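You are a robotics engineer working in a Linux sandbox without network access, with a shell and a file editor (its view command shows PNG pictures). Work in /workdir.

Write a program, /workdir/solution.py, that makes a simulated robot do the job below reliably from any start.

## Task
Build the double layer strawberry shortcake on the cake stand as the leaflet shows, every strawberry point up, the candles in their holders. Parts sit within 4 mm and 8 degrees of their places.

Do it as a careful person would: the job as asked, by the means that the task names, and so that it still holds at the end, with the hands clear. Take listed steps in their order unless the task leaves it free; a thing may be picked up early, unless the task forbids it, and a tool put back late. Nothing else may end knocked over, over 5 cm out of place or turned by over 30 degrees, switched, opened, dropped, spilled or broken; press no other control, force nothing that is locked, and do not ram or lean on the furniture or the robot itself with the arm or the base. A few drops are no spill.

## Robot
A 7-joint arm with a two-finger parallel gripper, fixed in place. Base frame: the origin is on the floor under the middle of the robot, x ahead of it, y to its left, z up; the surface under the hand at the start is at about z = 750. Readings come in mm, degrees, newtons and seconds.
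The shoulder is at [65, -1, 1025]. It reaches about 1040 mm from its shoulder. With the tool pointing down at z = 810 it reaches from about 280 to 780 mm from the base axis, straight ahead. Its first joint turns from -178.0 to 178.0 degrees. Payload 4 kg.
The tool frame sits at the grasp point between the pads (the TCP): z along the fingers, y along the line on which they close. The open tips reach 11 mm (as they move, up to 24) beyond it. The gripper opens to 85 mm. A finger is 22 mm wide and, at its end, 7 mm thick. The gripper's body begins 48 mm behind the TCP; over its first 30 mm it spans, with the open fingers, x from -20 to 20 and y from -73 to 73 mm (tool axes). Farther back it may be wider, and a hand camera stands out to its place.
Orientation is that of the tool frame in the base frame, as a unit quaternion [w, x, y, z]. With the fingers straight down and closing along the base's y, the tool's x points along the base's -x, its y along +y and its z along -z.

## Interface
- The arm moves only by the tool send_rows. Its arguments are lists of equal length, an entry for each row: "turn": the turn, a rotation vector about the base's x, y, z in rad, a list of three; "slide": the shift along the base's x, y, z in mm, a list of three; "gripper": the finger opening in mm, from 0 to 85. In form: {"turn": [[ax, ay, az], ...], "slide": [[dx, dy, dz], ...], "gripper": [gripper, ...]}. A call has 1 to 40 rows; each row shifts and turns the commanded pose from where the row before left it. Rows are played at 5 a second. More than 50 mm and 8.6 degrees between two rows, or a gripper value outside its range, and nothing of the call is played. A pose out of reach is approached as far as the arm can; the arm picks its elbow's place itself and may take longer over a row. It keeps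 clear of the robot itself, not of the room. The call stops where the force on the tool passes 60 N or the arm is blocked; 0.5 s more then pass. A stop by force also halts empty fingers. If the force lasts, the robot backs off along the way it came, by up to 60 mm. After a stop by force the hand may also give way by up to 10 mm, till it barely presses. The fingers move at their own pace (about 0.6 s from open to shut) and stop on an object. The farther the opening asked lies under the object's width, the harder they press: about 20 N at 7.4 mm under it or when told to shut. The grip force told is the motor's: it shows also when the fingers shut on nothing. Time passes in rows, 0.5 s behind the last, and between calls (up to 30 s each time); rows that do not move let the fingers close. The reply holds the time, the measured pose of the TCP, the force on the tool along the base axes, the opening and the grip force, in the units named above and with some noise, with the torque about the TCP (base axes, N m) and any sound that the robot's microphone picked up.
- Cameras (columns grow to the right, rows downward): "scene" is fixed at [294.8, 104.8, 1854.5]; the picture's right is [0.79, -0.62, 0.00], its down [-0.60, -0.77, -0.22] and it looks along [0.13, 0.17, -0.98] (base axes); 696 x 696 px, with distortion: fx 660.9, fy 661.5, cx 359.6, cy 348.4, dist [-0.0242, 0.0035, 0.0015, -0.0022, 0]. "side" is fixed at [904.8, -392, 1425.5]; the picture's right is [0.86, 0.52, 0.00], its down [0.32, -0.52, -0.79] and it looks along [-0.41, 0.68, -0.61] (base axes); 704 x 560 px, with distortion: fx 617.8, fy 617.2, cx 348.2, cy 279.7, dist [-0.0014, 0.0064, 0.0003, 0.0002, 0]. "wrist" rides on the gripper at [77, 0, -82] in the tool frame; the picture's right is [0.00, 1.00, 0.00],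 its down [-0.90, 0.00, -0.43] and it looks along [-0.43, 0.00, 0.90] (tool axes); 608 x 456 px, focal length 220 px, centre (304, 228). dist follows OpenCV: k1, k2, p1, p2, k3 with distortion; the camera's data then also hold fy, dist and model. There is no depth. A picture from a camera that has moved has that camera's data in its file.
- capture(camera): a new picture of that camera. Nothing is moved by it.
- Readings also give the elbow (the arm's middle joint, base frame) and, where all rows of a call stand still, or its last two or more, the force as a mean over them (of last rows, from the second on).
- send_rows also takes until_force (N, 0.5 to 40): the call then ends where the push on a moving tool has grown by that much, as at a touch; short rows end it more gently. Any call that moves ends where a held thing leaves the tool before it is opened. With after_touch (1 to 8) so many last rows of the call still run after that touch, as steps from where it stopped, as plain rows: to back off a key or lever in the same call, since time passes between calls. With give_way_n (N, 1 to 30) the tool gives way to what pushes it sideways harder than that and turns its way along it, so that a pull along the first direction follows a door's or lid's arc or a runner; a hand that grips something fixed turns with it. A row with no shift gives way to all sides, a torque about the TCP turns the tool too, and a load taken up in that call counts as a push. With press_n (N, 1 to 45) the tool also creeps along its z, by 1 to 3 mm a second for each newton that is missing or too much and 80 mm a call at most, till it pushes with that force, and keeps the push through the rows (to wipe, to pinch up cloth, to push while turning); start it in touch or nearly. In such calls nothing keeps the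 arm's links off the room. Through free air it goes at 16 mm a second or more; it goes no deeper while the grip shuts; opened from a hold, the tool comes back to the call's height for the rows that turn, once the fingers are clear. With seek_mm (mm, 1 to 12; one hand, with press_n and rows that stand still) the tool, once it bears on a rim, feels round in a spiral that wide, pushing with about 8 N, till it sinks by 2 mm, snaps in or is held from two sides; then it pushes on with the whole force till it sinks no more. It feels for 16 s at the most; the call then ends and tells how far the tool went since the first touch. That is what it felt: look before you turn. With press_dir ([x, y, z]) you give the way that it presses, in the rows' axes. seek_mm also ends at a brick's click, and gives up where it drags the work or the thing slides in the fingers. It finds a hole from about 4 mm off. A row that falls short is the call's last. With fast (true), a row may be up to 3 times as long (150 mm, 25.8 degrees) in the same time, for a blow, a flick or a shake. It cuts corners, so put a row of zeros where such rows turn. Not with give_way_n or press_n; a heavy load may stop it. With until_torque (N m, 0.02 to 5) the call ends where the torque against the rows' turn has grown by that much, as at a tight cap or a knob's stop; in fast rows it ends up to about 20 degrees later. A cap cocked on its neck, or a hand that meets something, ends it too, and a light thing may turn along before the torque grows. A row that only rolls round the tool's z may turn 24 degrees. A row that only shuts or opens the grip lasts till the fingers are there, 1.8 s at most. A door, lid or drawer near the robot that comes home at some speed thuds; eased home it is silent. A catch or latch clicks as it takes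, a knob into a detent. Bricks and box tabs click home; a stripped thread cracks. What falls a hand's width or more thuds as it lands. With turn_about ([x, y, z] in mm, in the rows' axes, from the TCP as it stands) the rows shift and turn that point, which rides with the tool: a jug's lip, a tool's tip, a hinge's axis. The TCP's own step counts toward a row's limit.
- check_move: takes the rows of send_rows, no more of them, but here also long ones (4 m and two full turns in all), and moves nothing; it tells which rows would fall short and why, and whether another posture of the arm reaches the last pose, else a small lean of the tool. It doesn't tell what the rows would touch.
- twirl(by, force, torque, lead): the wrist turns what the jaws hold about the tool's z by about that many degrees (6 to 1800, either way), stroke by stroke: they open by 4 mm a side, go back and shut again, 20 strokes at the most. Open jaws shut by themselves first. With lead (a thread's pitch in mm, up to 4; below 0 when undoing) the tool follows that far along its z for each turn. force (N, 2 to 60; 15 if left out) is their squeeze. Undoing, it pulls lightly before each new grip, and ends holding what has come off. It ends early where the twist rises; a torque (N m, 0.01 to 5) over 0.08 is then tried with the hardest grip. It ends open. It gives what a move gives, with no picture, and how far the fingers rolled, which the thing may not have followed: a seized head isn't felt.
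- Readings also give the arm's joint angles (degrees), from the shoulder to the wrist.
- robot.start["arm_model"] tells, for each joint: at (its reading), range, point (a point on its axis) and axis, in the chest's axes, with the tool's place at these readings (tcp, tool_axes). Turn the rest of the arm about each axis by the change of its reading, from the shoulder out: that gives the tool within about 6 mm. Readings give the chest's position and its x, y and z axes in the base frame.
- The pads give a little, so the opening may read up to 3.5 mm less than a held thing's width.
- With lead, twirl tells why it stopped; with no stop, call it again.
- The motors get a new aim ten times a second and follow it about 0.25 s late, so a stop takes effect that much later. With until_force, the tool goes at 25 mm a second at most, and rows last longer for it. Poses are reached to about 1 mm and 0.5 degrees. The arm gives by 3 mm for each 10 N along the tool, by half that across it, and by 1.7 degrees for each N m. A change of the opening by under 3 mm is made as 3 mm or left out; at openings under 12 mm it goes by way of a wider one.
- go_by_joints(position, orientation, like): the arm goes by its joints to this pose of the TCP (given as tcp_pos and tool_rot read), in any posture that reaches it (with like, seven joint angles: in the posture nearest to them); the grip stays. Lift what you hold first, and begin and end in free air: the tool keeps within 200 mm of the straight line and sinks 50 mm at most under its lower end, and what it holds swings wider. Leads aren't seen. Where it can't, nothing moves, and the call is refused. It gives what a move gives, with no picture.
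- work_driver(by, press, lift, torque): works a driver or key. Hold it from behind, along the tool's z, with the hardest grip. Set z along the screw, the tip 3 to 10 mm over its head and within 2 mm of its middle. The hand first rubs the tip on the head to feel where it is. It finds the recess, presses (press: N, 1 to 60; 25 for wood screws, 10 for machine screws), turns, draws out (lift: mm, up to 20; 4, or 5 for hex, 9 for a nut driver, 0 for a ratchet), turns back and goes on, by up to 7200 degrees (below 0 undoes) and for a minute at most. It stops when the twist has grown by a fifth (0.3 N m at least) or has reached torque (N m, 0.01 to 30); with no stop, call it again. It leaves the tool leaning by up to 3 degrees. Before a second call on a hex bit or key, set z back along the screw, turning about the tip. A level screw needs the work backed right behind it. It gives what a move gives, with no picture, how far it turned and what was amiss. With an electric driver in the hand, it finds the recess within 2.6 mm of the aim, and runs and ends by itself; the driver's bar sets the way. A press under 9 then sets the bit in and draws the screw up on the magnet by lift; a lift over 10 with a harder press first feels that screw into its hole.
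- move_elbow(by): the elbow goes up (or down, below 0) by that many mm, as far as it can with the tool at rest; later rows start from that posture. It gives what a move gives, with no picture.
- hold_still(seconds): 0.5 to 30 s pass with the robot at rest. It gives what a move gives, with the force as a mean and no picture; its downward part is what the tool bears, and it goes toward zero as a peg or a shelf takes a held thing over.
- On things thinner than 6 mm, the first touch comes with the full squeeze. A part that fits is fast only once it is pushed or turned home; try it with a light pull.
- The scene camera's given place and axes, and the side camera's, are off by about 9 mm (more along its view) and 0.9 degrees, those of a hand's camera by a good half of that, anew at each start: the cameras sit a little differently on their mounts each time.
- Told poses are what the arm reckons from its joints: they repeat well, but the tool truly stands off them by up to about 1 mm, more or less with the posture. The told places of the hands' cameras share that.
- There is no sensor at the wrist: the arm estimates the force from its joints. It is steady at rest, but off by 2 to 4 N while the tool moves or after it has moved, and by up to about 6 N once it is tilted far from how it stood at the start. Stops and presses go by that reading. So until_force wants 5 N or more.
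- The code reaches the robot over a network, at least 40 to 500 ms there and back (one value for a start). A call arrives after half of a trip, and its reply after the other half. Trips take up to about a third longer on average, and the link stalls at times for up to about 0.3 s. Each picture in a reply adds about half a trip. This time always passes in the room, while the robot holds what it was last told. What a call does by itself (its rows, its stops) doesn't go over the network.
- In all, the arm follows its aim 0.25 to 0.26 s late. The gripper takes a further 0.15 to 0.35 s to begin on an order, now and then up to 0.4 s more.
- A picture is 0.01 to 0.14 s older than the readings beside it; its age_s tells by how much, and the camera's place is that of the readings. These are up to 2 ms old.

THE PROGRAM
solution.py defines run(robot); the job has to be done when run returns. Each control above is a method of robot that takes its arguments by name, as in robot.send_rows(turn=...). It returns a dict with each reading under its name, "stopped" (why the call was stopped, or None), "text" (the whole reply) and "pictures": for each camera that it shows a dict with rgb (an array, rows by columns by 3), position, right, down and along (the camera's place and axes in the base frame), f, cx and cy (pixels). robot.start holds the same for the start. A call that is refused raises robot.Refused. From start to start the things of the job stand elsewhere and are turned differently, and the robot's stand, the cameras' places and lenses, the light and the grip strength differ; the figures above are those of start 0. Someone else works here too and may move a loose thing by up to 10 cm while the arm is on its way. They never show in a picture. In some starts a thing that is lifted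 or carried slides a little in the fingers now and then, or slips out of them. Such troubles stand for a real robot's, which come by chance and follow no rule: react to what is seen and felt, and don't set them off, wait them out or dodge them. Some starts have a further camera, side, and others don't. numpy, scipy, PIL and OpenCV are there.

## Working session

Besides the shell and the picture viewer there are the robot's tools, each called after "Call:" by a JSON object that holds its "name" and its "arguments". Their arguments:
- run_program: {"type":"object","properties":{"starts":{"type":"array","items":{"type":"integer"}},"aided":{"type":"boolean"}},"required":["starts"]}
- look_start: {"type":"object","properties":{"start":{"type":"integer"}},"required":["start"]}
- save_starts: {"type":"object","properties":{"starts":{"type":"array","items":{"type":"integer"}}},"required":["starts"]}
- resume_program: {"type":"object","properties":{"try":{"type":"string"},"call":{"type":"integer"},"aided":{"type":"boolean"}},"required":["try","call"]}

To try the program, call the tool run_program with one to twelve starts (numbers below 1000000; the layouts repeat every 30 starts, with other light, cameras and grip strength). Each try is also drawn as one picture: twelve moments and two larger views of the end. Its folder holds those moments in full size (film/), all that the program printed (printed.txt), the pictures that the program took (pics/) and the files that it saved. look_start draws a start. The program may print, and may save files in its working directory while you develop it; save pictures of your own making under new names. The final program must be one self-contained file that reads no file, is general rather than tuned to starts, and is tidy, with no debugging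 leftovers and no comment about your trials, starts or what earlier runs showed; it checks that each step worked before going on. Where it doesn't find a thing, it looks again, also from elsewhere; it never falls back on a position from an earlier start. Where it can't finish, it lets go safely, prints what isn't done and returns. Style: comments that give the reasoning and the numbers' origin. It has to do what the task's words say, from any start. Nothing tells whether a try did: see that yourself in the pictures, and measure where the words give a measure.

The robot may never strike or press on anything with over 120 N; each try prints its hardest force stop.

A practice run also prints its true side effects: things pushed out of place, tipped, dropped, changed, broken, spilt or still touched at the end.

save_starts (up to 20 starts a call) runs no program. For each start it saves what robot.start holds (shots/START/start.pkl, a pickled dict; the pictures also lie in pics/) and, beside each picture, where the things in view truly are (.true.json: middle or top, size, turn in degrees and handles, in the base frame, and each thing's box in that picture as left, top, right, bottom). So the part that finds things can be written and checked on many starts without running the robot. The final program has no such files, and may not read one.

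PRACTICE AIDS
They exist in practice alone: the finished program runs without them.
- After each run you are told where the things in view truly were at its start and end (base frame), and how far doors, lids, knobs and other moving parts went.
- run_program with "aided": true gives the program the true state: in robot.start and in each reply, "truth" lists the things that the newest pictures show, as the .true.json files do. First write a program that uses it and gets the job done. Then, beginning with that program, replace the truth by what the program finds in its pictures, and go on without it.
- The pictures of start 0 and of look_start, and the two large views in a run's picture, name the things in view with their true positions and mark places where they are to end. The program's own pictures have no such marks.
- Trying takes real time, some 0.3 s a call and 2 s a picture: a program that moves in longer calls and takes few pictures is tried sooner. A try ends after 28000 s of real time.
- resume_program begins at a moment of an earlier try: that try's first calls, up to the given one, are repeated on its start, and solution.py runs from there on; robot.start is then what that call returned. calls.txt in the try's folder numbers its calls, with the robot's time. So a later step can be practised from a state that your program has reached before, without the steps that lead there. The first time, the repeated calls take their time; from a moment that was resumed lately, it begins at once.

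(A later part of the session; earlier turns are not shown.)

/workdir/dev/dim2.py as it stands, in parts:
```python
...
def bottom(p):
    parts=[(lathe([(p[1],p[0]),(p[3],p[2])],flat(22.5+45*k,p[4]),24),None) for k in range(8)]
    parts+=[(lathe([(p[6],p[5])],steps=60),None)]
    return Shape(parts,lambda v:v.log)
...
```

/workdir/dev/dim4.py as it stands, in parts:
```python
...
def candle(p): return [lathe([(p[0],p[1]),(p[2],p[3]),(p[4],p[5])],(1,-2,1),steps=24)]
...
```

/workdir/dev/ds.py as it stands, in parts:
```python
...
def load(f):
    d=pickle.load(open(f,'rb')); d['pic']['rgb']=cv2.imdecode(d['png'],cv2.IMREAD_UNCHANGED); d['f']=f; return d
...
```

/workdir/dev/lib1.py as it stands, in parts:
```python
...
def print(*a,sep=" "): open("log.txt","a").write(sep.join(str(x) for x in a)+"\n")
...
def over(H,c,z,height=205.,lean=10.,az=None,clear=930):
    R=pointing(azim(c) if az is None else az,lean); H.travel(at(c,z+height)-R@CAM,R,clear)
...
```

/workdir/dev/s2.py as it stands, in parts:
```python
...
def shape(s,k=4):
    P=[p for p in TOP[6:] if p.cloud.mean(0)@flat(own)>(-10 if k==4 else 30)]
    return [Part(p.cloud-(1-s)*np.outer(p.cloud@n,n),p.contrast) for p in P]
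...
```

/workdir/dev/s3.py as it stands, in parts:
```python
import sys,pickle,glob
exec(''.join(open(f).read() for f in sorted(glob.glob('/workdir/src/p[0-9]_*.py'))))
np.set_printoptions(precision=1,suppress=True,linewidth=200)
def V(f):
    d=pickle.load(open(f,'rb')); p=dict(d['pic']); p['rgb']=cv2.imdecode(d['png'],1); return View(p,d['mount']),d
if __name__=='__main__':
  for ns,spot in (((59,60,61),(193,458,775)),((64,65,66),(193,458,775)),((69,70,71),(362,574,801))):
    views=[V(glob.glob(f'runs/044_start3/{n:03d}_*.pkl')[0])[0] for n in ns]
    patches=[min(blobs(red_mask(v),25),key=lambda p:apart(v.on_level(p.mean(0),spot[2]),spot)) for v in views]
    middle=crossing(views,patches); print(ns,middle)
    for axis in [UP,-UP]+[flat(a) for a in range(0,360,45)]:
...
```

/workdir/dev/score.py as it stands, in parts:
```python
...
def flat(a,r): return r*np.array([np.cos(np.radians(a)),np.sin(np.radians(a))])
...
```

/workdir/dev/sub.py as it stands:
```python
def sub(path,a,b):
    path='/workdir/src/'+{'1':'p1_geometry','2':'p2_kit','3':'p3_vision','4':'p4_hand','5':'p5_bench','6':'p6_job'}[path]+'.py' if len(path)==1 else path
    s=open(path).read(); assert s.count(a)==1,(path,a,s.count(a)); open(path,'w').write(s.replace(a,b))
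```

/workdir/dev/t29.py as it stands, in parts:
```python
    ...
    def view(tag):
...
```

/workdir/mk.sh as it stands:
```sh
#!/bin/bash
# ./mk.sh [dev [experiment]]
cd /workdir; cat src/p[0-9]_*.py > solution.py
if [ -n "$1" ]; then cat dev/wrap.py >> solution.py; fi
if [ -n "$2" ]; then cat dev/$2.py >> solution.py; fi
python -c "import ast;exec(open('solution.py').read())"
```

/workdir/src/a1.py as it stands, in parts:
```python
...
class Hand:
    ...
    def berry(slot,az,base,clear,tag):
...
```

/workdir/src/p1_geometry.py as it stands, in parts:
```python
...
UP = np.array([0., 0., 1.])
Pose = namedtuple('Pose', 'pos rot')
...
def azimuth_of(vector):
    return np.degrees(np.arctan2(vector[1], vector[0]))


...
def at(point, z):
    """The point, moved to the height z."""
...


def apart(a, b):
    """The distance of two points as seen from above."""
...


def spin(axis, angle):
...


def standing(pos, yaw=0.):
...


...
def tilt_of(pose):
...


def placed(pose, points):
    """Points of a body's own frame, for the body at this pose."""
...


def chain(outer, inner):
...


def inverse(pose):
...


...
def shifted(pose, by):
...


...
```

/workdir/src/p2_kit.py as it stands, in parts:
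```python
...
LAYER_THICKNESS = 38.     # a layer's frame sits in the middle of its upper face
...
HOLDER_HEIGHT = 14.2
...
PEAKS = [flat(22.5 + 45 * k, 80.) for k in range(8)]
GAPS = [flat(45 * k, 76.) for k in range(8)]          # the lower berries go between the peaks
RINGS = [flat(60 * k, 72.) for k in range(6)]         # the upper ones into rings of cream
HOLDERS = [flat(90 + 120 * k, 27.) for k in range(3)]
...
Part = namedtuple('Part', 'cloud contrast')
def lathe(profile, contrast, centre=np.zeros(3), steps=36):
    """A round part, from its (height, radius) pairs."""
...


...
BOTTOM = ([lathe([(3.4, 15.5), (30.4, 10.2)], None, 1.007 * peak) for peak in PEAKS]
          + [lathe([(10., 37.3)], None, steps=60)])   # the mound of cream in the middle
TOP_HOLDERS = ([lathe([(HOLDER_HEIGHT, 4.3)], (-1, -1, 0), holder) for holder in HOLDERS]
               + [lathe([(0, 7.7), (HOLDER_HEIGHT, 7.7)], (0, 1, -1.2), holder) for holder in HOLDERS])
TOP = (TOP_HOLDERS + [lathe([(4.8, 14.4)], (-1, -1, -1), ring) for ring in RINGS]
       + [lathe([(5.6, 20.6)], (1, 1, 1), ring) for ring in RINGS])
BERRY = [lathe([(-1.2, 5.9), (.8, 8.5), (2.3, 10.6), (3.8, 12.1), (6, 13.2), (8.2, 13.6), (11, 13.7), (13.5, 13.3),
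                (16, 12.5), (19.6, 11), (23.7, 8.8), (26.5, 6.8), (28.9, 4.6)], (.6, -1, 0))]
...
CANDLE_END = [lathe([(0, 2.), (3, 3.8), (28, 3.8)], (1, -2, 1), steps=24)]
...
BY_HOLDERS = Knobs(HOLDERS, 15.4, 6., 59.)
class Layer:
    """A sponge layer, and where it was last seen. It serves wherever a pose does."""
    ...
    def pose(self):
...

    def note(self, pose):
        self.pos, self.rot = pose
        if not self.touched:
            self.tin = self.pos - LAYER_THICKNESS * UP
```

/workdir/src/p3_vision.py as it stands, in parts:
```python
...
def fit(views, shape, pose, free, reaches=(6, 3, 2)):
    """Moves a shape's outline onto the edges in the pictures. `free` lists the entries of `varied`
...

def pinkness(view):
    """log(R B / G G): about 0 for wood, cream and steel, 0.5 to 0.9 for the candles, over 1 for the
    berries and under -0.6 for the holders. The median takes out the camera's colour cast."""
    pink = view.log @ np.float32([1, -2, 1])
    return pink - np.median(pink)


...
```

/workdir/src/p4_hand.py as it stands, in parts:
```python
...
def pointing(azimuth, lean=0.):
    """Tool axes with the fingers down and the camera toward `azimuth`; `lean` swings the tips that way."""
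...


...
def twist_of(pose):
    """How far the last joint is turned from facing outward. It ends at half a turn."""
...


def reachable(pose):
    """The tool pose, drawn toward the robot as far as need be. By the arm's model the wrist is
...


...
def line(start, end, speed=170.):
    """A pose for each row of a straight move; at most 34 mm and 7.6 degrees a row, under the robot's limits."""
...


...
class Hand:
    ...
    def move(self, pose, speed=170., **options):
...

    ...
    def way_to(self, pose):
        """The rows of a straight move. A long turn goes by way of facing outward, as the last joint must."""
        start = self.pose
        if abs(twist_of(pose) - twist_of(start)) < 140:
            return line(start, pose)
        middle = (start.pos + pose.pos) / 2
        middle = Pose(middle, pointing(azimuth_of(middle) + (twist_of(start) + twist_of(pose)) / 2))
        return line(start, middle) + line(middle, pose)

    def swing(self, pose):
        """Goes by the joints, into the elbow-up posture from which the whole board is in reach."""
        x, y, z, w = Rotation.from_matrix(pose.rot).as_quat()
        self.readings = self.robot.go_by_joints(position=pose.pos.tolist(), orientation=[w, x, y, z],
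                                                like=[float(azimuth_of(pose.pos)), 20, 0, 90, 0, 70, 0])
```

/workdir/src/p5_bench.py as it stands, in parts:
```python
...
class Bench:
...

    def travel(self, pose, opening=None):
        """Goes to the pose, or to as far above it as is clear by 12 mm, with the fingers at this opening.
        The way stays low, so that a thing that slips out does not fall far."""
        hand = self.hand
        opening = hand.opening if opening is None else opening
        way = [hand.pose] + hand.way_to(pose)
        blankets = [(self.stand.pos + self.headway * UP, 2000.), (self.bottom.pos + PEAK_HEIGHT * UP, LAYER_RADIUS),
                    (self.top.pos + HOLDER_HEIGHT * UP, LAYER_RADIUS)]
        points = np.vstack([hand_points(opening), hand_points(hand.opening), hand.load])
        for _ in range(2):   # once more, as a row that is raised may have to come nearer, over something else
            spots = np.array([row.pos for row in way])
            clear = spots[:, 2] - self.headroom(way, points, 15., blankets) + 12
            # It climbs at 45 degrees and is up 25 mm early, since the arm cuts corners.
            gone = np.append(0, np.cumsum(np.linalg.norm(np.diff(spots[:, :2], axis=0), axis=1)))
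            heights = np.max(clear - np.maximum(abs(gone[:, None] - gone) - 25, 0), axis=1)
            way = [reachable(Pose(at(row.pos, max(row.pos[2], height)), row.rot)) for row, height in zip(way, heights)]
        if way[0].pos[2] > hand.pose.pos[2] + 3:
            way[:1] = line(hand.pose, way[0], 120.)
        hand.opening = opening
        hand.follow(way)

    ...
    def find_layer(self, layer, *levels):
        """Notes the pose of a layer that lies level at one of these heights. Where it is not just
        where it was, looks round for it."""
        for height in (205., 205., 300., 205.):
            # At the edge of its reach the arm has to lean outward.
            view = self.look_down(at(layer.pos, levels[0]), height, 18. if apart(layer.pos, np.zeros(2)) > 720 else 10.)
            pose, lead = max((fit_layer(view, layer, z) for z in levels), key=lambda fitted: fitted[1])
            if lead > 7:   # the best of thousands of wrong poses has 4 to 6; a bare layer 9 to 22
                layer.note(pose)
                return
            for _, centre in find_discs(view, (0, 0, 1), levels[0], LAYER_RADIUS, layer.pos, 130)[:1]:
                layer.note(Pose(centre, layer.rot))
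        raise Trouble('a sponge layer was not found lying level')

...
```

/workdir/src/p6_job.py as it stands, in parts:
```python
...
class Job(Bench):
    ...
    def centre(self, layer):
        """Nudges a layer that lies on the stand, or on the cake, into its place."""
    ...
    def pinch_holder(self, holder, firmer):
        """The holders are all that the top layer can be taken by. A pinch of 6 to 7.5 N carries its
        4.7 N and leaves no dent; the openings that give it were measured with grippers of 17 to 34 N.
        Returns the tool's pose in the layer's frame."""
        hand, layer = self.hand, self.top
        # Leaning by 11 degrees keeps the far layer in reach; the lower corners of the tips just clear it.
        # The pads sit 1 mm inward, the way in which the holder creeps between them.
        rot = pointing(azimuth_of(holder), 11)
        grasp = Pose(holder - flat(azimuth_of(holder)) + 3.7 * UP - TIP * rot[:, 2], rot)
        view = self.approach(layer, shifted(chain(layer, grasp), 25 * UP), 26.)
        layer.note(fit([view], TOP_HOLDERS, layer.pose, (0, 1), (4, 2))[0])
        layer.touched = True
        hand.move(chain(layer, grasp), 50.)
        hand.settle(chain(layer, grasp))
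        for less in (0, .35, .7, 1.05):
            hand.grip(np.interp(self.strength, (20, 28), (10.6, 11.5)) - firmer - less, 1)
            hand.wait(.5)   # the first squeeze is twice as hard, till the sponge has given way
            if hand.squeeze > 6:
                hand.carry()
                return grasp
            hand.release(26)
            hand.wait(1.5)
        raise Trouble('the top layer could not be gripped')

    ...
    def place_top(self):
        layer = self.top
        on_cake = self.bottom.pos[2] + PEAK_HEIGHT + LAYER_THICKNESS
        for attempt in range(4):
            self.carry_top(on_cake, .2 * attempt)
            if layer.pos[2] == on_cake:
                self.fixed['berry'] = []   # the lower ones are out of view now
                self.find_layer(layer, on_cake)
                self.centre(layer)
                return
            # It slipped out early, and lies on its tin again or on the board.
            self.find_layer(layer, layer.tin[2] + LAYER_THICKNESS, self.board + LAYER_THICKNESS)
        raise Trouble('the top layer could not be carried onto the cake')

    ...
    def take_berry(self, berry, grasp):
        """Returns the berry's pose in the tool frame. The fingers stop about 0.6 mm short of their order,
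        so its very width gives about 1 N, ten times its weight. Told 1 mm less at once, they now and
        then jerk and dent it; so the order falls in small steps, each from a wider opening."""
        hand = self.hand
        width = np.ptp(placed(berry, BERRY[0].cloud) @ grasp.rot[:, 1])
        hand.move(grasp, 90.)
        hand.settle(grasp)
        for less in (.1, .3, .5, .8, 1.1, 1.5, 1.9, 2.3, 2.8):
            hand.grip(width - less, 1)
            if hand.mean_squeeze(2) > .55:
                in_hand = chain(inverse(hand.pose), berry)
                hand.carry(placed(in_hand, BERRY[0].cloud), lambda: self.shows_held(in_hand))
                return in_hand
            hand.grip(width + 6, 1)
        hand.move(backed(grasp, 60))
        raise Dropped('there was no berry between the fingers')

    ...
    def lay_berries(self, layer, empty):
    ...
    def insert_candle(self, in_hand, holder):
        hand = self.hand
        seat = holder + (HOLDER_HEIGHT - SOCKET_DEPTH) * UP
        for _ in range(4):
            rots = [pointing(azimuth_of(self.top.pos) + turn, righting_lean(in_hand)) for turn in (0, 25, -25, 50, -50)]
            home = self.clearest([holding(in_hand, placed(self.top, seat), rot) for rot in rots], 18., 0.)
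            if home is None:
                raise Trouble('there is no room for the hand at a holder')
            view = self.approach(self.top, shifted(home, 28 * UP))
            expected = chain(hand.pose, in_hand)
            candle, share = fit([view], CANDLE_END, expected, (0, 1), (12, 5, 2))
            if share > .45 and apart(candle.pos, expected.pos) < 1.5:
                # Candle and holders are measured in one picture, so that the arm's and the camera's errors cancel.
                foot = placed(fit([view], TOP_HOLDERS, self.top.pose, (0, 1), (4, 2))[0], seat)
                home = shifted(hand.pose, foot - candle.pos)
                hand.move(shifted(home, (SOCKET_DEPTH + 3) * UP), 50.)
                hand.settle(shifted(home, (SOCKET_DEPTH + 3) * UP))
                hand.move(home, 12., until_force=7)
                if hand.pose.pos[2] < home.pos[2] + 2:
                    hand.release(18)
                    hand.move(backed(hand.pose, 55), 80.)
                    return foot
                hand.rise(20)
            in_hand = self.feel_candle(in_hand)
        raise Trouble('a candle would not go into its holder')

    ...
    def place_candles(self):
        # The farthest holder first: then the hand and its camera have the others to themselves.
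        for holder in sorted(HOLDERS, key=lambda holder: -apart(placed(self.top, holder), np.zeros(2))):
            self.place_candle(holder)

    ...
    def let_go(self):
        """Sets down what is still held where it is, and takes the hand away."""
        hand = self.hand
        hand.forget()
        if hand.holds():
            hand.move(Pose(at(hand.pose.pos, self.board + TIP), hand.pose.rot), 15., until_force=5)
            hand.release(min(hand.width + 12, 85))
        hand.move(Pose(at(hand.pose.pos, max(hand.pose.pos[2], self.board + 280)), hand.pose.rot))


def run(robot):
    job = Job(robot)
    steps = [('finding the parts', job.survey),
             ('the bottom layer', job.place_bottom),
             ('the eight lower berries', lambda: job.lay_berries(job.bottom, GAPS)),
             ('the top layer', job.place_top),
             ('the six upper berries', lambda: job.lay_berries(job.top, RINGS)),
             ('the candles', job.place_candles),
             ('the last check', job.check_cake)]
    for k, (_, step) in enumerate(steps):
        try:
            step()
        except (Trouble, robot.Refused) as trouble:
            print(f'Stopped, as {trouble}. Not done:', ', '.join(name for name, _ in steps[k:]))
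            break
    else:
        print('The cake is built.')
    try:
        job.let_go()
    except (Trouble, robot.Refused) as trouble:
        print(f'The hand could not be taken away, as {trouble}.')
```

```bash
cd /workdir && cat > dev/cand1.py <<'EOF'
exec(open('dev/s3.py').read().split("if __name__")[0])
import re
from multiprocessing import Pool
num=lambda s:np.array(list(map(float,s.split())))
def tool(d):
    w,x,y,z=d['state']['tool_rot']; return Pose(np.array(d['state']['tcp_pos']),Rotation.from_quat([x,y,z,w]).as_matrix())
def one(r):
    log=open(r+'/log.txt').read(); out=[]
    for m in re.finditer(r'#(\d+) .*insert_candle.*\n.*\n.*\n    fit insert_candle CANDLE_END \[(.*?)\] moved \[(.*?)\].*\n    fit insert_candle TOP \[(.*?)\].*yaw (\S+) tilt.*share.*\n(.*)',log):
        n=int(m[1]); v,d=V(glob.glob(f'{r}/{n:03d}_*.pkl')[0]); T=tool(d); c=num(m[2]); mv=num(m[3]); L=standing(num(m[4]),float(m[5]))
        ax=lambda p:(p@spin(UP,azimuth_of(T.rot[:,0])))[:2]
        ok='STOP' not in m[6]; sh=np.full(2,np.nan)
        if ok:
            v2,d2=V(glob.glob(f'{r}/{n+1:03d}_*.pkl')[0]); L2=fit([v2],TOP_HOLDERS,L,(0,1),(4,2))[0]; sh=ax(L2.pos-L.pos)
        T0=[t for t in d['truth'] if 'top' in t['name']]; 
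        out.append((r[9:],n,ok,ax(c-mv-T.pos),ax(c-T.pos),sh,round(T.pos[2]-c[2],1)))
    return out
with Pool(8) as p: R=sum(p.map(one,sys.argv[1:]),[])
for x in R: print(x[0],x[1],x[2],'expected',x[3],'seen',x[4],'layer shift',x[5],x[6])
print(np.nanmean([np.r_[x[3],x[4],x[5]] for x in R],0).round(2).tolist(),np.nanstd([np.r_[x[3],x[4],x[5]] for x in R],0).round(2).tolist())
EOF
python dev/cand1.py runs/065_*; grep -h '= feel_candle' runs/065_*/log.txt runs/054_*/log.txt | cut -c1-80
```

```text
start31 68 True expected [-0.3  0.3] seen [0.1 0.1] layer shift [-0.7  0. ] 56.1
start31 71 True expected [0.3 0.1] seen [0.5 0.2] layer shift [-0.9  0.1] 56.1
start31 74 True expected [ 0.  -0.1] seen [ 0.6 -0.3] layer shift [-1.1  0.1] 56.0
start34 66 True expected [-0.4  0.4] seen [0.1 0.2] layer shift [-1.   0.2] 56.2
start34 69 True expected [0.3 0.1] seen [0.6 0.2] layer shift [-0.3  0.2] 55.8
start34 72 True expected [ 0.1 -0.6] seen [0.2 0.3] layer shift [-0.2 -0.3] 56.5
start35 73 True expected [-0.1  0.6] seen [-0.  -0.2] layer shift [-0.6  0.2] 56.1
start35 76 False expected [ 0.4 -0.5] seen [ 1.2 -0.1] layer shift [nan nan] 56.8
start35 78 True expected [-0.1 -0.5] seen [ 0.7 -0.7] layer shift [-0.3 -0.2] 57.5
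start35 81 True expected [0.4 0.4] seen [ 1.2 -0.7] layer shift [-1.5 -0.1] 56.1
start36 126 True expected [-0.7 -0.3] seen [-0.2  0.8] layer shift [-0.6 -0. ] 56.0
start36 129 True expected [ 0.  -0.1] seen [0.2 0.1] layer shift [-0.5 -2. ] 55.3
start36 132 False expected [-0.7  0.5] seen [-0.4  0.4] layer shift [nan nan] 55.4
start36 134 True expected [-0.7  0.1] seen [0.  0.6] layer shift [-1.6  0.8] 56.4
start37 70 True expected [ 0.1 -0.9] seen [ 0.9 -0.5] layer shift [-0.9 -0.1] 56.1
start37 73 True expected [ 0.3 -0.2] seen [ 1.4 -0.5] layer shift [-1.2 -0.1] 56.1
start37 76 True expected [ 0.2 -0.4] seen [ 1.  -0.7] layer shift [-0.8 -0.1] 56.4
start38 68 True expected [-0.3 -0.4] seen [0.1 0.3] layer shift [-0.6  0.1] 56.4
start38 71 True expected [ 0.1 -0.2] seen [ 0.7 -0. ] layer shift [ 0.1 -0.2] 56.0
start38 74 True expected [-0.2 -0.2] seen [0.5 0.4] layer shift [-0.2 -0.6] 55.6
start39 67 True expected [-0.3  0.5] seen [0.3 1. ] layer shift [-1.  -0.3] 56.0
start39 70 True expected [-0.1  0.6] seen [0.1 0.4] layer shift [-0.1  0. ] 56.2
start39 73 True expected [ 0.5 -0.1] seen [1.3 0.6] layer shift [-0.6 -0.1] 56.0
start41 75 True expected [-0.9  0.3] seen [-0.4  0.1] layer shift [-0.4 -0. ] 55.6
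start41 78 False expected [ 0.1 -0.6] seen [ 0.4 -0. ] layer shift [nan nan] 55.9
start41 80 True expected [-0.5  0.6] seen [-0.   0.1] layer shift [-0.1 -0.5] 56.9
start41 83 True expected [-0.3  0.4] seen [0.  0.2] layer shift [-1.  -0.2] 55.9
start42 73 False expected [0.3 0.3] seen [ 0.5 -0.1] layer shift [nan nan] 55.8
start42 75 True expected [-1.8 -0.4] seen [-1.3 -0.9] layer shift [-0.3  0.2] 57.0
start42 78 True expected [-0.4  0.5] seen [0.2 0.3] layer shift [-0.4 -0.4] 55.5
start42 81 True expected [0.5 0.2] seen [1.5 0.2] layer shift [-0.7  0.1] 56.4
start44 64 True expected [0.2 0.5] seen [-0.1 -0.2] layer shift [-0.9 -0.1] 56.1
start44 67 True expected [-0.   0.1] seen [ 0.9 -0.1] layer shift [-0.3 -0.2] 56.2
start44 70 True expected [-0.2 -0.1] seen [ 0.9 -0.1] layer shift [-1.  -0.1] 56.1
start45 68 True expected [-0.7 -0.3] seen [-1.   0.1] layer shift [-0.6 -0.1] 55.6
start45 71 True expected [ 0.1 -0.7] seen [ 0.1 -0.3] layer shift [ 0.1 -0. ] 56.3
start45 74 True expected [-0.2 -0.1] seen [0.2 0.1] layer shift [-0.   0.5] 56.1
start47 71 False expected [0.2 0.2] seen [ 1.2 -0.1] layer shift [nan nan] 56.1
start47 73 True expected [-0.4 -0.3] seen [ 0.6 -0.2] layer shift [-0.3 -0.2] 58.3
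start47 76 True expected [-0.2  0.2] seen [0.4 0.2] layer shift [-0.5  0.3] 55.7
start47 79 True expected [-0.  -0.2] seen [0.1 0.2] layer shift [-0.8 -0.4] 55.5
[-0.13, -0.01, 0.37, 0.03, -0.6, -0.11] [0.44, 0.39, 0.6, 0.4, 0.41, 0.42]
  = feel_candle [-0.2  0.4 57.5] yaw 35.3 axis [   0.3   -0.9 -100. ] []
  = feel_candle [-1.1 -0.2 56.4] yaw 33.8 axis [   0.5   -0.1 -100. ] []
  = feel_candle [-0.3 -0.5 56.9] yaw 33.8 axis [  -0.7   -0.3 -100. ] []
  = feel_candle [-0.1  0.3 57. ] yaw 63.8 axis [ -3.5  -1.4 -99.9] []
  = feel_candle [-0.6 -0.1 58.3] yaw 63.9 axis [   0.4   -1.  -100. ] []
  = feel_candle [ 0.4 -0.9 56.3] yaw 63.9 axis [  -1.4   -0.7 -100. ] []
  = feel_candle [-0.3 -0.7 56. ] yaw 63.6 axis [  -0.6    1.  -100. ] []
```

```bash
cd /workdir && python - <<'EOF'
import pickle,glob
fs=sorted(glob.glob('runs/065_start36/[0-9]*.pkl'))
for f in fs[::12]+fs[-4:]:
    s=pickle.load(open(f,'rb'))['state']
    k=[k for k in s if 'joint' in k][0]
    print(f[17:],s['tcp_pos'],s[k],s['elbow'])
print(s.keys())
EOF
python - <<'EOF'
import pickle,glob
d=pickle.load(open(glob.glob('/workdir/shots/*/start.pkl')[0],'rb'))
print(d['arm_model'])
EOF
ls runs/065_start36/film
```

```text
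001_overview.pkl [463.3, 312.5, 1091.2] [37.9, 16.3, -0.4, 80.8, 1.1, 67.8, -4.3] [155.9, 68.0, 1429.0]
013_find_stand.pkl [494.7, 329.9, 937.9] [35.4, 30.6, -3.2, 86.9, 2.9, 52.7, -6.0] [237.1, 118.9, 1387.1]
025_place_berry.pkl [546.7, 440.7, 901.2] [42.8, 55.6, 2.2, 43.9, -1.9, 80.7, -41.3] [319.1, 232.0, 1262.0]
037_place_berry.pkl [545.7, 287.5, 900.2] [31.7, 41.5, 2.5, 73.0, -2.1, 65.7, -29.1] [299.9, 141.8, 1340.2]
049_place_berry.pkl [596.1, 312.7, 965.4] [30.8, 47.3, 1.7, 49.1, -1.3, 83.8, 15.2] [329.1, 153.9, 1310.1]
061_place_berry.pkl [495.0, 415.2, 965.2] [43.8, 43.8, 0.1, 56.0, 0.4, 80.1, 0.6] [274.1, 197.9, 1328.1]
073_inspect.pkl [361.2, 581.3, 874.3] [59.5, 52.3, -8.1, 56.9, 7.8, 66.4, -8.9] [233.1, 283.1, 1283.0]
085_shows_held.pkl [476.4, 345.4, 935.4] [27.0, 38.4, -22.6, 75.4, 14.7, 68.8, 54.3] [293.8, 113.1, 1355.9]
097_inspect.pkl [498.1, 154.5, 979.3] [16.4, 21.5, -3.3, 92.6, 0.5, 61.4, 9.8] [209.1, 38.0, 1415.9]
109_find_stray.pkl [330.2, 531.5, 900.5] [63.4, 38.9, -0.2, 79.0, 1.6, 52.1, -6.5] [183.1, 234.0, 1351.9]
121_pick_berry.pkl [566.2, 430.8, 986.6] [43.4, 56.9, 15.0, 25.7, -12.6, 98.1, -52.0] [321.0, 239.1, 1253.2]
133_feel_candle.pkl [363.5, 583.9, 866.0] [62.9, 57.0, 1.2, 47.4, -0.9, 75.5, -3.8] [226.1, 312.0, 1253.9]
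145_find_stray.pkl [553.1, 287.5, 1007.5] [30.8, 33.9, 2.0, 66.7, -1.9, 74.4, 8.9] [264.0, 116.1, 1374.0]
157_put_on_tin.pkl [329.9, 531.6, 900.8] [57.3, 39.4, -10.5, 79.0, 9.6, 52.1, -12.2] [209.1, 220.9, 1351.2]
169_shows_held.pkl [355.0, 570.5, 834.9] [74.9, 65.5, 10.7, 122.9, -10.3, -85.6, -11.2] [165.1, 369.0, 1198.2]
181_pick_berry.pkl [593.6, 311.0, 985.2] [33.9, 46.1, 9.7, 48.0, -6.8, 86.2, 3.2] [315.1, 165.0, 1316.1]
193_pick_berry.pkl [612.2, 376.9, 1017.3] [33.8, 61.7, -5.0, 9.6, 4.5, 108.5, 69.9] [371.1, 201.0, 1225.0]
205_inspect.pkl [613.2, 399.7, 979.2] [36.5, 54.3, 2.2, 32.4, -1.5, 88.3, -1.9] [337.9, 199.1, 1270.0]
217_inspect.pkl [356.5, 576.1, 873.9] [40.5, 65.5, -66.7, 58.0, -120.0, -80.9, 145.9] [354.9, 240.0, 1204.1]
229_find_stray.pkl [564.9, 428.9, 937.0] [26.4, 64.4, -62.0, 36.5, -126.8, -95.0, 164.1] [402.1, 160.0, 1212.2]
229_find_stray.pkl [564.9, 428.9, 937.0] [26.4, 64.4, -62.0, 36.5, -126.8, -95.0, 164.1] [402.1, 160.0, 1212.2]
230_inspect.pkl [296.8, 571.5, 846.4] [43.0, 62.8, -61.2, 68.5, -123.0, -73.1, 131.5] [338.0, 247.1, 1221.9]
231_inspect.pkl [438.9, 576.5, 846.9] [40.0, 69.7, -61.3, 46.0, -121.9, -80.7, 153.3] [365.8, 245.9, 1176.1]
232_inspect.pkl [471.8, 439.3, 944.8] [20.2, 56.5, -68.2, 64.6, -127.0, -83.1, 155.0] [390.0, 110.9, 1261.9]
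dict_keys(['stopped', 'text', 'time', 'tcp_pos', 'tool_rot', 'force', 'mean force', 'torque', 'width', 'grip_force', 'joint angles', 'elbow', "joints allow a turn about the tool's z of", 'chest position', 'chest axes'])
{'at': [56.56, 15.76, -0.97, 83.39, 0.2, 80.83, 122.46], 'range': [[-175.0, 175.0], [-126.0, 126.0], [-175.0, 175.0], [2.0, 145.0], [-175.0, 175.0], [-117.0, 117.0], [-175.0, 175.0]], 'point': [[60.0, 0.0, -128.4], [64.5, -3.0, 0.0], [101.3, 41.2, 202.5], [127.4, 92.3, 405.0], [232.5, 269.4, 371.8], [288.5, 357.7, 355.0], [288.2, 357.9, 187.5]], 'axis': [[0.0, 0.0, 1.0], [-0.8344, 0.5511, 0.0], [-0.1497, -0.2267, -0.9624], [-0.8432, 0.5375, 0.0046], [-0.5301, -0.8329, 0.1591], [-0.8436, 0.5371, 0.0012], [0.0008, -0.0009, 1.0]], 'slides': [False, False, False, False, False, False, False], 'tcp': [288.1, 358.1, 45.5], 'tool_axes': [[-1.0, 0.0004, 0.0008], [0.0004, 1.0, 0.0009], [-0.0008, 0.0009, -1.0]]}
00_0s.png
01_59s.png
02_115s.png
03_170s.png
04_268s.png
05_420s.png
06_643s.png
07_840s.png
08_1042s.png
09_1219s.png
10_1501s.png
11_1794s.png
```

```bash
cd /workdir && cat > dev/s11.py <<'EOF'
exec(open('dev/s3.py').read().split("if __name__")[0])
import re
from multiprocessing import Pool
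def one(r):
    log=open(r+'/log.txt').read(); out=[]
    for m in re.finditer(r'#(\d+) .*find_layer.*\n.*BOTTOM \[(.*?)\].*?yaw (\S+)',log):
        v,d=V(glob.glob(f'{r}/{int(m[1]):03d}_*.pkl')[0]); pose=standing(list(map(float,m[2].split())),float(m[3])); P=[];Q=[]
        for k in range(8):
            p,s=fit([v],[BOTTOM[k]],pose,(0,1),(4,2)); P.append(PEAKS[k][:2]); Q.append(((placed(p,PEAKS[k])-pose.pos)@pose.rot)[:2])
        P=np.array(P);Q=np.array(Q); sv=np.linalg.svd(np.linalg.lstsq(P,Q-Q.mean(0),rcond=None)[0])[1]
        out.append(f'{100*(1-sv[1]/sv[0]):.1f}')
    return r[5:]+' '+' '.join(out)+f"  placings {log.count('> place_berry')} errors "+' '.join(e for e in re.findall(r'= error (\S+)',log) if float(e)>1.3)
with Pool(8) as p: print('\n'.join(p.map(one,sys.argv[1:])))
EOF
python dev/s11.py runs/065_*
```

```text
065_start31 0.6 1.2 0.7 0.2  placings 14 errors 1.49
065_start34 0.6 0.3 0.5  placings 14 errors 
065_start35 0.5 2.0 0.5 1.5 1.6  placings 15 errors 1.59 1.32 1.84
065_start36 0.6 1.7 1.3 0.6  placings 33 errors 1.89 1.82 2.59 1.75 2.31 2.74 2.2 1.9 3.35 1.32 2.13
065_start37 0.4 0.3 0.5 0.1  placings 14 errors 
065_start38 0.7 2.2 2.5 2.2  placings 14 errors 1.35 1.61
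065_start39 0.6 0.5 0.4 0.4  placings 14 errors 1.55 1.68 1.54
065_start41 0.6 0.2 0.1  placings 16 errors 2.01 1.47
065_start42 0.7 3.4 2.3 1.7 3.6  placings 15 errors 1.49
065_start44 0.6 2.4 2.0  placings 14 errors 1.49 1.46
065_start45 0.6 1.4 0.8  placings 14 errors 
065_start47 0.6 0.2 0.3 0.7  placings 15 errors 2.17 1.57
```

```bash
cd /workdir && rm -rf src_old3 && cp -r src src_old3 && cat > /tmp/ed.py <<'EOF'
exec(open('dev/sub.py').read())
# --- squash ---
sub('2','''TOP_HOLDERS = ([lathe([(HOLDER_HEIGHT, 4.3)], (-1, -1, 0), holder) for holder in HOLDERS]
               + [lathe([(0, 7.7), (HOLDER_HEIGHT, 7.7)], (0, 1, -1.2), holder) for holder in HOLDERS])
TOP = (TOP_HOLDERS + [lathe([(4.8, 14.4)], (-1, -1, -1), ring) for ring in RINGS]
       + [lathe([(5.6, 20.6)], (1, 1, 1), ring) for ring in RINGS])
''','''HOLDER_PARTS = ([lathe([(HOLDER_HEIGHT, 4.3)], (-1, -1, 0), holder) for holder in HOLDERS]
                + [lathe([(0, 7.7), (HOLDER_HEIGHT, 7.7)], (0, 1, -1.2), holder) for holder in HOLDERS])
RING_PARTS = [[lathe([(4.8, 14.4)], (-1, -1, -1), ring), lathe([(5.6, 20.6)], (1, 1, 1), ring)] for ring in RINGS]
TOP = HOLDER_PARTS + sum(RING_PARTS, [])
''')
sub('2','''            self.tin = self.pos - LAYER_THICKNESS * UP
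''','''            self.tin = self.pos - LAYER_THICKNESS * UP

    def deform(self, strain):
        """From now on, all that is on the layer is taken to be moved by this matrix."""
        self.shape = [Part(part.cloud @ strain, part.contrast) for part in self.shape]
        self.places = [place @ strain for place in self.places]
        self.knobs = self.knobs._replace(spots=[spot @ strain for spot in self.knobs.spots])
''')
sub('3','''def pinkness(view):''','''def fit_holders(view, top):
    """The top layer's pose by its holders alone, for work on them from close by."""
    return fit([view], top.shape[:len(HOLDER_PARTS)], top.pose, (0, 1), (4, 2))[0]


def strain_of(view, top):
    """A pinch can leave the whole sponge a few percent narrower, which takes the rings out of their
    circle. Returns that as a matrix. Up to 0.7 % is what a layer that was never touched seems to have."""
    rings = np.array([placed(chain(inverse(top), fit([view], parts, top.pose, (0, 1))[0]), ring)[:2]
                      for ring, parts in zip(RINGS, RING_PARTS)])
    _, (wide, narrow), axes = np.linalg.svd(np.linalg.lstsq(np.array(RINGS)[:, :2], rings, rcond=None)[0])
    across = at(axes[1], 0)
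    return np.eye(3) - max(1 - narrow / wide - .007, 0) * np.outer(across, across)


def pinkness(view):''')
sub('5','''        """Notes the pose of a layer that lies level at one of these heights. Where it is not just
        where it was, looks round for it."""''','''        """Notes the pose of a layer that lies level at one of these heights, and returns the picture.
        Where it is not just where it was, looks round for it."""''')
sub('5','''                layer.note(pose)
                return
''','''                layer.note(pose)
                return view
''')
sub('6','''layer.note(fit([view], TOP_HOLDERS, layer.pose, (0, 1), (4, 2))[0])''','''layer.note(fit_holders(view, layer))''')
sub('6','''                self.find_layer(layer, on_cake)
                self.centre(layer)''','''                layer.deform(strain_of(self.find_layer(layer, on_cake), layer))
                self.centre(layer)''')
sub('6','''foot = placed(fit([view], TOP_HOLDERS, self.top.pose, (0, 1), (4, 2))[0], seat)
                home = shifted(hand.pose, foot - candle.pos)''','''# Seen against the holder, the foot seems 1 mm nearer to the camera than it is (measured).
                foot = placed(fit_holders(view, self.top), seat)
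                home = shifted(hand.pose, foot - candle.pos + flat(azimuth_of(view.camera.pos - foot)))''')
sub('6','''sorted(HOLDERS, key=lambda holder: -apart(placed(self.top, holder), np.zeros(2)))''','''sorted(self.top.knobs.spots, key=lambda holder: -apart(placed(self.top, holder), np.zeros(2)))''')
sub('6','''job.lay_berries(job.bottom, GAPS)''','''job.lay_berries(job.bottom, job.bottom.places)''')
sub('6','''job.lay_berries(job.top, RINGS)''','''job.lay_berries(job.top, job.top.places)''')
# --- pinch ---
sub('6','''np.interp(self.strength, (20, 28), (10.6, 11.5))''','''np.interp(self.strength, (16, 26), (10.8, 11.6))''')
sub('6','''if hand.squeeze > 6:''','''if hand.squeeze > 6.3:''')
sub('6','''A pinch of 6 to 7.5 N carries its
        4.7 N and leaves no dent; the openings that give it were measured with grippers of 17 to 34 N.''','''A pinch of 6 to 8 N carries its
        4.7 N and hardly marks it; the openings that give it were measured with grippers of 16 to 34 N.''')
# --- berries that may lean ---
sub('6','''        for less in (.1, .3, .5, .8, 1.1, 1.5, 1.9, 2.3, 2.8):
''','''        # One that does not stand on the board may lean, and is then wider than it seems.
        wider = (-1., -.4) if berry.pos[2] > self.board + 2 else ()
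        for less in (*wider, .1, .3, .5, .8, 1.1, 1.5, 1.9, 2.3, 2.8):
''')
# --- wrist ---
sub('4','''        """The rows of a straight move. A long turn goes by way of facing outward, as the last joint must."""
        start = self.pose
        if abs(twist_of(pose) - twist_of(start)) < 140:
            return line(start, pose)
        middle = (start.pos + pose.pos) / 2
        middle = Pose(middle, pointing(azimuth_of(middle) + (twist_of(start) + twist_of(pose)) / 2))
        return line(start, middle) + line(middle, pose)
''','''        """The rows of a straight move. A long turn goes by way of facing outward, as the last joint must.
        Before or after a deep lean the turn is made with the fingers down, or the wrist would flip over."""
        start = self.pose
        twists = np.linspace(twist_of(start), twist_of(pose), 3)
        if abs(tilt_of(pose) - tilt_of(start)) < 50:
            twists = twists[1:2] if np.ptp(twists) > 140 else []
        middle = (start.pos + pose.pos) / 2
        stops = [start] + [Pose(middle, pointing(azimuth_of(middle) + twist)) for twist in twists] + [pose]
        return [row for a, b in zip(stops, stops[1:]) for row in line(a, b)]

    def flipped(self):
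        """A wrist that has flipped over leaves the last joint too little travel."""
        return abs(self.readings['joint angles'][4]) > 90
''')
sub('5','''        hand = self.hand
        opening = hand.opening if opening is None else opening
''','''        hand = self.hand
        if hand.flipped() and not hand.confirm:
            self.withdraw()
        opening = hand.opening if opening is None else opening
''')
sub('5','''    def travel(self, pose, opening=None):''','''    def withdraw(self):
        """Takes the empty hand up over everything, the leaflet included, and into its usual posture."""
        hand = self.hand
        with contextlib.suppress(Trouble):
            hand.move(Pose(at(hand.pose.pos, max(hand.pose.pos[2], self.board + 330)), hand.pose.rot))
        if hand.flipped() and hand.pose.pos[2] > self.board + 250:
            hand.swing(reachable(Pose(hand.pose.pos, pointing(azimuth_of(hand.pose.pos)))))

    def travel(self, pose, opening=None):''')
sub('6','''        hand.move(Pose(at(hand.pose.pos, max(hand.pose.pos[2], self.board + 280)), hand.pose.rot))
''','''        self.withdraw()
''')
EOF
python /tmp/ed.py && grep -n 'TOP_HOLDERS' src/p*.py dev/wrap.py; cat dev/e8.py | head -40; cat dev/e7.py | head -40
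```

```text
def experiment(robot):
    try: exp2(robot)
    except Exception: LOG(traceback.format_exc())
def exp2(robot):
    job=Job(robot); hand=job.hand; job.survey()
    job.top=job.find_layer(TOP,job.top,120,[job.tins[1][2]+LAYER_THICKNESS])
    azimuth=facing(yaw_of(job.top)+30,job.top.pos,120); own=azimuth-yaw_of(job.top); rot=pointing(own,8)
    grasp=Pose(flat(own,14.5)+3.4*UP-TIP*rot[:,2],rot)
    job.travel(shifted(chain(job.top,grasp),25*UP),9.); start=job.top; job.look()
    hand.move(chain(start,grasp),50.); hand.settle(chain(start,grasp))
    def see(tag):
        job.look(); T=[t for t in PROXY.truth if 'top' in t['name']]; exp=chain(hand.pose,inverse(grasp))
        o=f"{(np.array(T[0]['centre'])-placed(exp,-12*UP))@exp.rot@spin(UP,own)} tilt {T[0]['tilt']} vs {tilt_of(exp):.0f} yaw {T[0]['yaw']}" if T else ''
        LOG('HANG',tag,f"w{hand.width}/{hand.squeeze}",hand.readings['force'],o)
    for order in (15.,16.5,18.,19.,20.):
        o=[]; hand.grip(order,1); o.append(f'{hand.width}/{hand.squeeze}')
        for k in range(8):
            hand.wait(.5); o.append(f'{hand.width}/{hand.squeeze}')
        LOG('PINCH',order,' '.join(o)); see('spread')
        if order>17:
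            path=[chain(rolled(start,azimuth,62,8*s),grasp) for s in ease(10)]
            hand.follow(path); see('rolled'); hand.follow(path[::-1]+[chain(start,grasp)])
        hand.release(9); hand.wait(2.)
    hand.move(backed(hand.pose,30),60.)
    job.find_layer(TOP,job.top,120,[job.tins[1][2]+LAYER_THICKNESS])
def experiment(robot):
    try: exp2(robot)
    except Exception: LOG(traceback.format_exc())
def exp2(robot):
    job=Job(robot); hand=job.hand; job.survey()
    job.top=job.find_layer(TOP,job.top,120,[job.tins[1][2]+LAYER_THICKNESS])
    azimuth=facing(yaw_of(job.top)+180,job.top.pos,120)-90; own=azimuth-yaw_of(job.top); rot=pointing(own+90,11)
    grasp=Pose(flat(own,26.5)+flat(own+90,2)+3.8*UP-TIP*rot[:,2],rot)
    job.travel(shifted(chain(job.top,grasp),25*UP),26.); start=job.top
    hand.move(chain(start,grasp),50.); hand.settle(chain(start,grasp))
    for orders in ((12.6,),(12.3,),(12.05,),(15.1,12.05),(12.05,),(14.9,11.8),(11.8,),(14.6,11.5),(11.8,),(11.5,)):
        o=[]
        for order in orders:
            hand.grip(order,1); o.append(f'{hand.width}/{hand.squeeze}')
        for k in range(14):
            hand.wait(.5); o.append(f'{hand.width}/{hand.squeeze}')
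        LOG('PINCH',orders,' '.join(o))
        hand.release(22); hand.wait(2.)
    hand.move(backed(hand.pose,30),60.)
    job.find_layer(TOP,job.top,120,[job.tins[1][2]+LAYER_THICKNESS])
```

```bash
cd /workdir && grep -l restore dev/*.py; grep -h -B3 -A25 'restore(' dev/f1.py dev/g*.py dev/e*.py 2>/dev/null | head -80; grep -l 'restore(job,.[^)]*pk' runs/*/solution.py | head; ls runs/065_start31/*.pk
```

```text
dev/e1.py
dev/s4.py
dev/wrap.py
def experiment(robot):
    job=Job(robot); restore(job,'/workdir/runs/042_start3/state_022_place_bottom.pk')
    job.hand.opening=85.
    job.bottom=standing([542,367,824.5],2.6)
    job.bottom=job.find_layer(BOTTOM,job.bottom,45,[824.5])
    h=job.heading; s=job.stand
    for dx,dy,dh in ((0,0,0),(4,3,6),(0,0,0),(-3,5,-2),(0,0,0)):
        LOG('TARGET',dx,dy,dh)
        job.stand=shifted(s,np.array([dx,dy,0.])); job.heading=h+dh
        job.bottom=job.centre(BOTTOM,job.bottom,45,GAPS,PEAKS,26.5,8.)
        LOG('MISFIT',misfit(job.bottom,nearest_goal(job.bottom,job.stand.pos,job.heading,45),GAPS))
runs/043_start3/solution.py
runs/065_start31/state_027_place_bottom.pk
runs/065_start31/state_063_fill.pk
runs/065_start31/state_084_fill.pk
runs/065_start31/state_103_fill.pk
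runs/065_start31/state_122_fill.pk
runs/065_start31/state_141_fill.pk
runs/065_start31/state_160_fill.pk
runs/065_start31/state_180_fill.pk
runs/065_start31/state_197_fill.pk
runs/065_start31/state_227_place_top.pk
runs/065_start31/state_253_fill.pk
runs/065_start31/state_275_fill.pk
runs/065_start31/state_294_fill.pk
runs/065_start31/state_319_fill.pk
runs/065_start31/state_338_fill.pk
runs/065_start31/state_357_fill.pk
runs/065_start31/state_384_place_candle.pk
runs/065_start31/state_402_place_candle.pk
runs/065_start31/state_420_place_candle.pk
```

```bash
cd /workdir && grep -h -B7 'RAISE' runs/065_start4[12]/log.txt | cut -c1-200; echo; for d in runs/054_* runs/065_*; do echo "$d: $(grep -h 'RAISE\|left the tool' $d/log.txt | sed 's/stopped in row.*left the tool.*/LEFT/;s/Dropped//' | cut -c1-70 | tr '\n' '|' | cut -c1-400)"; done
```

```text
#19 c74 t203 place_berry [623.8, 365.2, 899.9] w37.2/0.1 F [0.3, 0.3, 1.4]
    fit place_berry BERRY [623.5 363.4 824.1] moved [ 0.6 -0.6  0. ] yaw 0.0 tilt 0.0 share 0.77 | vs truth [-0.5 -0.6 -0.9] tilt 0
  = error 0.88
> fill c74 t203
> place_berry c74 t203
#20 c76 t210 pick_berry [212.2, 517.0, 853.3] w40.0/0.1 F [0.2, -1.7, 0.5]
    fit pick_berry BERRY [205.8 517.6 761.9] moved [-6.4 -0.   0. ] yaw 0.0 tilt 0.0 share 0.19 | vs truth [ 8.8 66.6 -0.1] tilt 0
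  RAISE place_berry Dropped('the berry is no longer where it was')
--
#22 c102 t244 place_berry [601.4, 418.9, 901.8] w37.5/0.1 F [-0.2, 0.7, -0.7]
    fit place_berry BERRY [601.9 419.9 824.7] moved [-0.4  0.4  0. ] yaw 0.0 tilt 0.0 share 0.72 | vs truth [-0.1  0.9 -0.3] tilt 0
  = error 0.59
> fill c102 t244
> place_berry c102 t244
#23 c104 t249 pick_berry [197.5, 451.7, 853.5] w40.5/0.1 F [-0.2, 0.1, 0.0]
    fit pick_berry BERRY [198.5 450.3 762.5] moved [ 1.4 -1.6  0. ] yaw 0.0 tilt 0.0 share 0.22 | vs truth [-45.5  53.3   0.5] tilt 0
  RAISE place_berry Dropped('the berry is no longer where it was')

runs/054_start1:   STOP carry_top LEFT|  STOP carry_top LEFT|  STOP carry_top LEFT|  RAISE place_berry ('the berry is no longer where it was')|
runs/054_start10: 
runs/054_start11:   RAISE place_bottom Trouble('the bottom layer could not be drawn onto|
runs/054_start13:   RAISE place_berry ('the berry is no longer where it was')|  STOP carry_top LEFT|
runs/054_start17: 
runs/054_start18:   RAISE place_berry ('the berry is not in the fingers')|  RAISE place_berry ('the berry is not in the fingers')|
runs/054_start2:   RAISE place_berry ('there was no berry between the fingers')|
runs/054_start3:   STOP take_berry LEFT|  RAISE place_berry ('what was held slipped out of the fingers')|
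runs/054_start4:   RAISE place_berry ('the berry is no longer where it was')|  STOP carry_top LEFT|
runs/054_start5:   STOP carry_top LEFT|  RAISE place_berry ('the berry is no longer where it was')|
runs/054_start7: 
runs/054_start8:   RAISE place_berry ('the berry is no longer where it was')|  STOP carry_top LEFT|
runs/065_start31: 
runs/065_start34:   STOP take_berry LEFT|
runs/065_start35: 
runs/065_start36:   STOP take_berry LEFT|  RAISE place_berry ('the berry does not stand in its place')|  STOP pick_berry LEFT|  RAISE place_berry ('what was held slipped out of the fingers')|  RAISE place_berry ('the berry does not stand in its place')|  RAISE place_berry ('what was held slipped out of the fingers')|  RAISE place_berry ('what was held slipped out of the fingers')|  RAISE place_berry ('the berry is 
runs/065_start37: 
runs/065_start38: 
runs/065_start39: 
runs/065_start41:   RAISE place_berry ('the berry is no longer where it was')|
runs/065_start42:   RAISE place_berry ('the berry is no longer where it was')|
runs/065_start44: 
runs/065_start45: 
runs/065_start47: 
```

```bash
cd /workdir && ./mk.sh dev && cat > dev/s12.py <<'EOF'
exec(open('dev/s3.py').read().split("if __name__")[0])
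import re
num=lambda s:np.array(list(map(float,s.split())))
for r in sys.argv[1:]:
    log=open(r+'/log.txt').read(); blk=log[log.index('grip carry_top 26'):]
    m=re.search(r'#(\d+) .*find_layer.*\n.*TOP \[(.*?)\].*?yaw (\S+)',blk); v,d=V(glob.glob(f'{r}/{int(m[1]):03d}_*.pkl')[0])
    L=Layer(TOP,120,RINGS,BY_HOLDERS); L.note(standing(num(m[2]),float(m[3]))); S=strain_of(v,L); s0=fit([v],L.shape,L.pose,(0,1,5),(2,))[1]; L.deform(S)
    w,e=np.linalg.eigh(S); print(r,round(100*(1-w[0]),1),round(azimuth_of(e[:,0])),'share',round(s0,2),round(fit([v],L.shape,L.pose,(0,1,5),(2,))[1],2))
EOF
python dev/s12.py runs/065_*
```

```text
runs/065_start31 0.0 0 share 0.82 0.82
runs/065_start34 0.0 0 share 0.78 0.78
runs/065_start35 1.3 -174 share 0.56 0.72
runs/065_start36 5.1 -180 share 0.39 0.81
runs/065_start37 0.0 0 share 0.83 0.83
runs/065_start38 0.1 -174 share 0.74 0.75
runs/065_start39 0.0 0 share 0.81 0.81
runs/065_start41 1.7 180 share 0.51 0.65
runs/065_start42 1.2 -171 share 0.66 0.77
runs/065_start44 0.0 0 share 0.77 0.77
runs/065_start45 0.0 0 share 0.65 0.65
runs/065_start47 0.0 0 share 0.83 0.83
```

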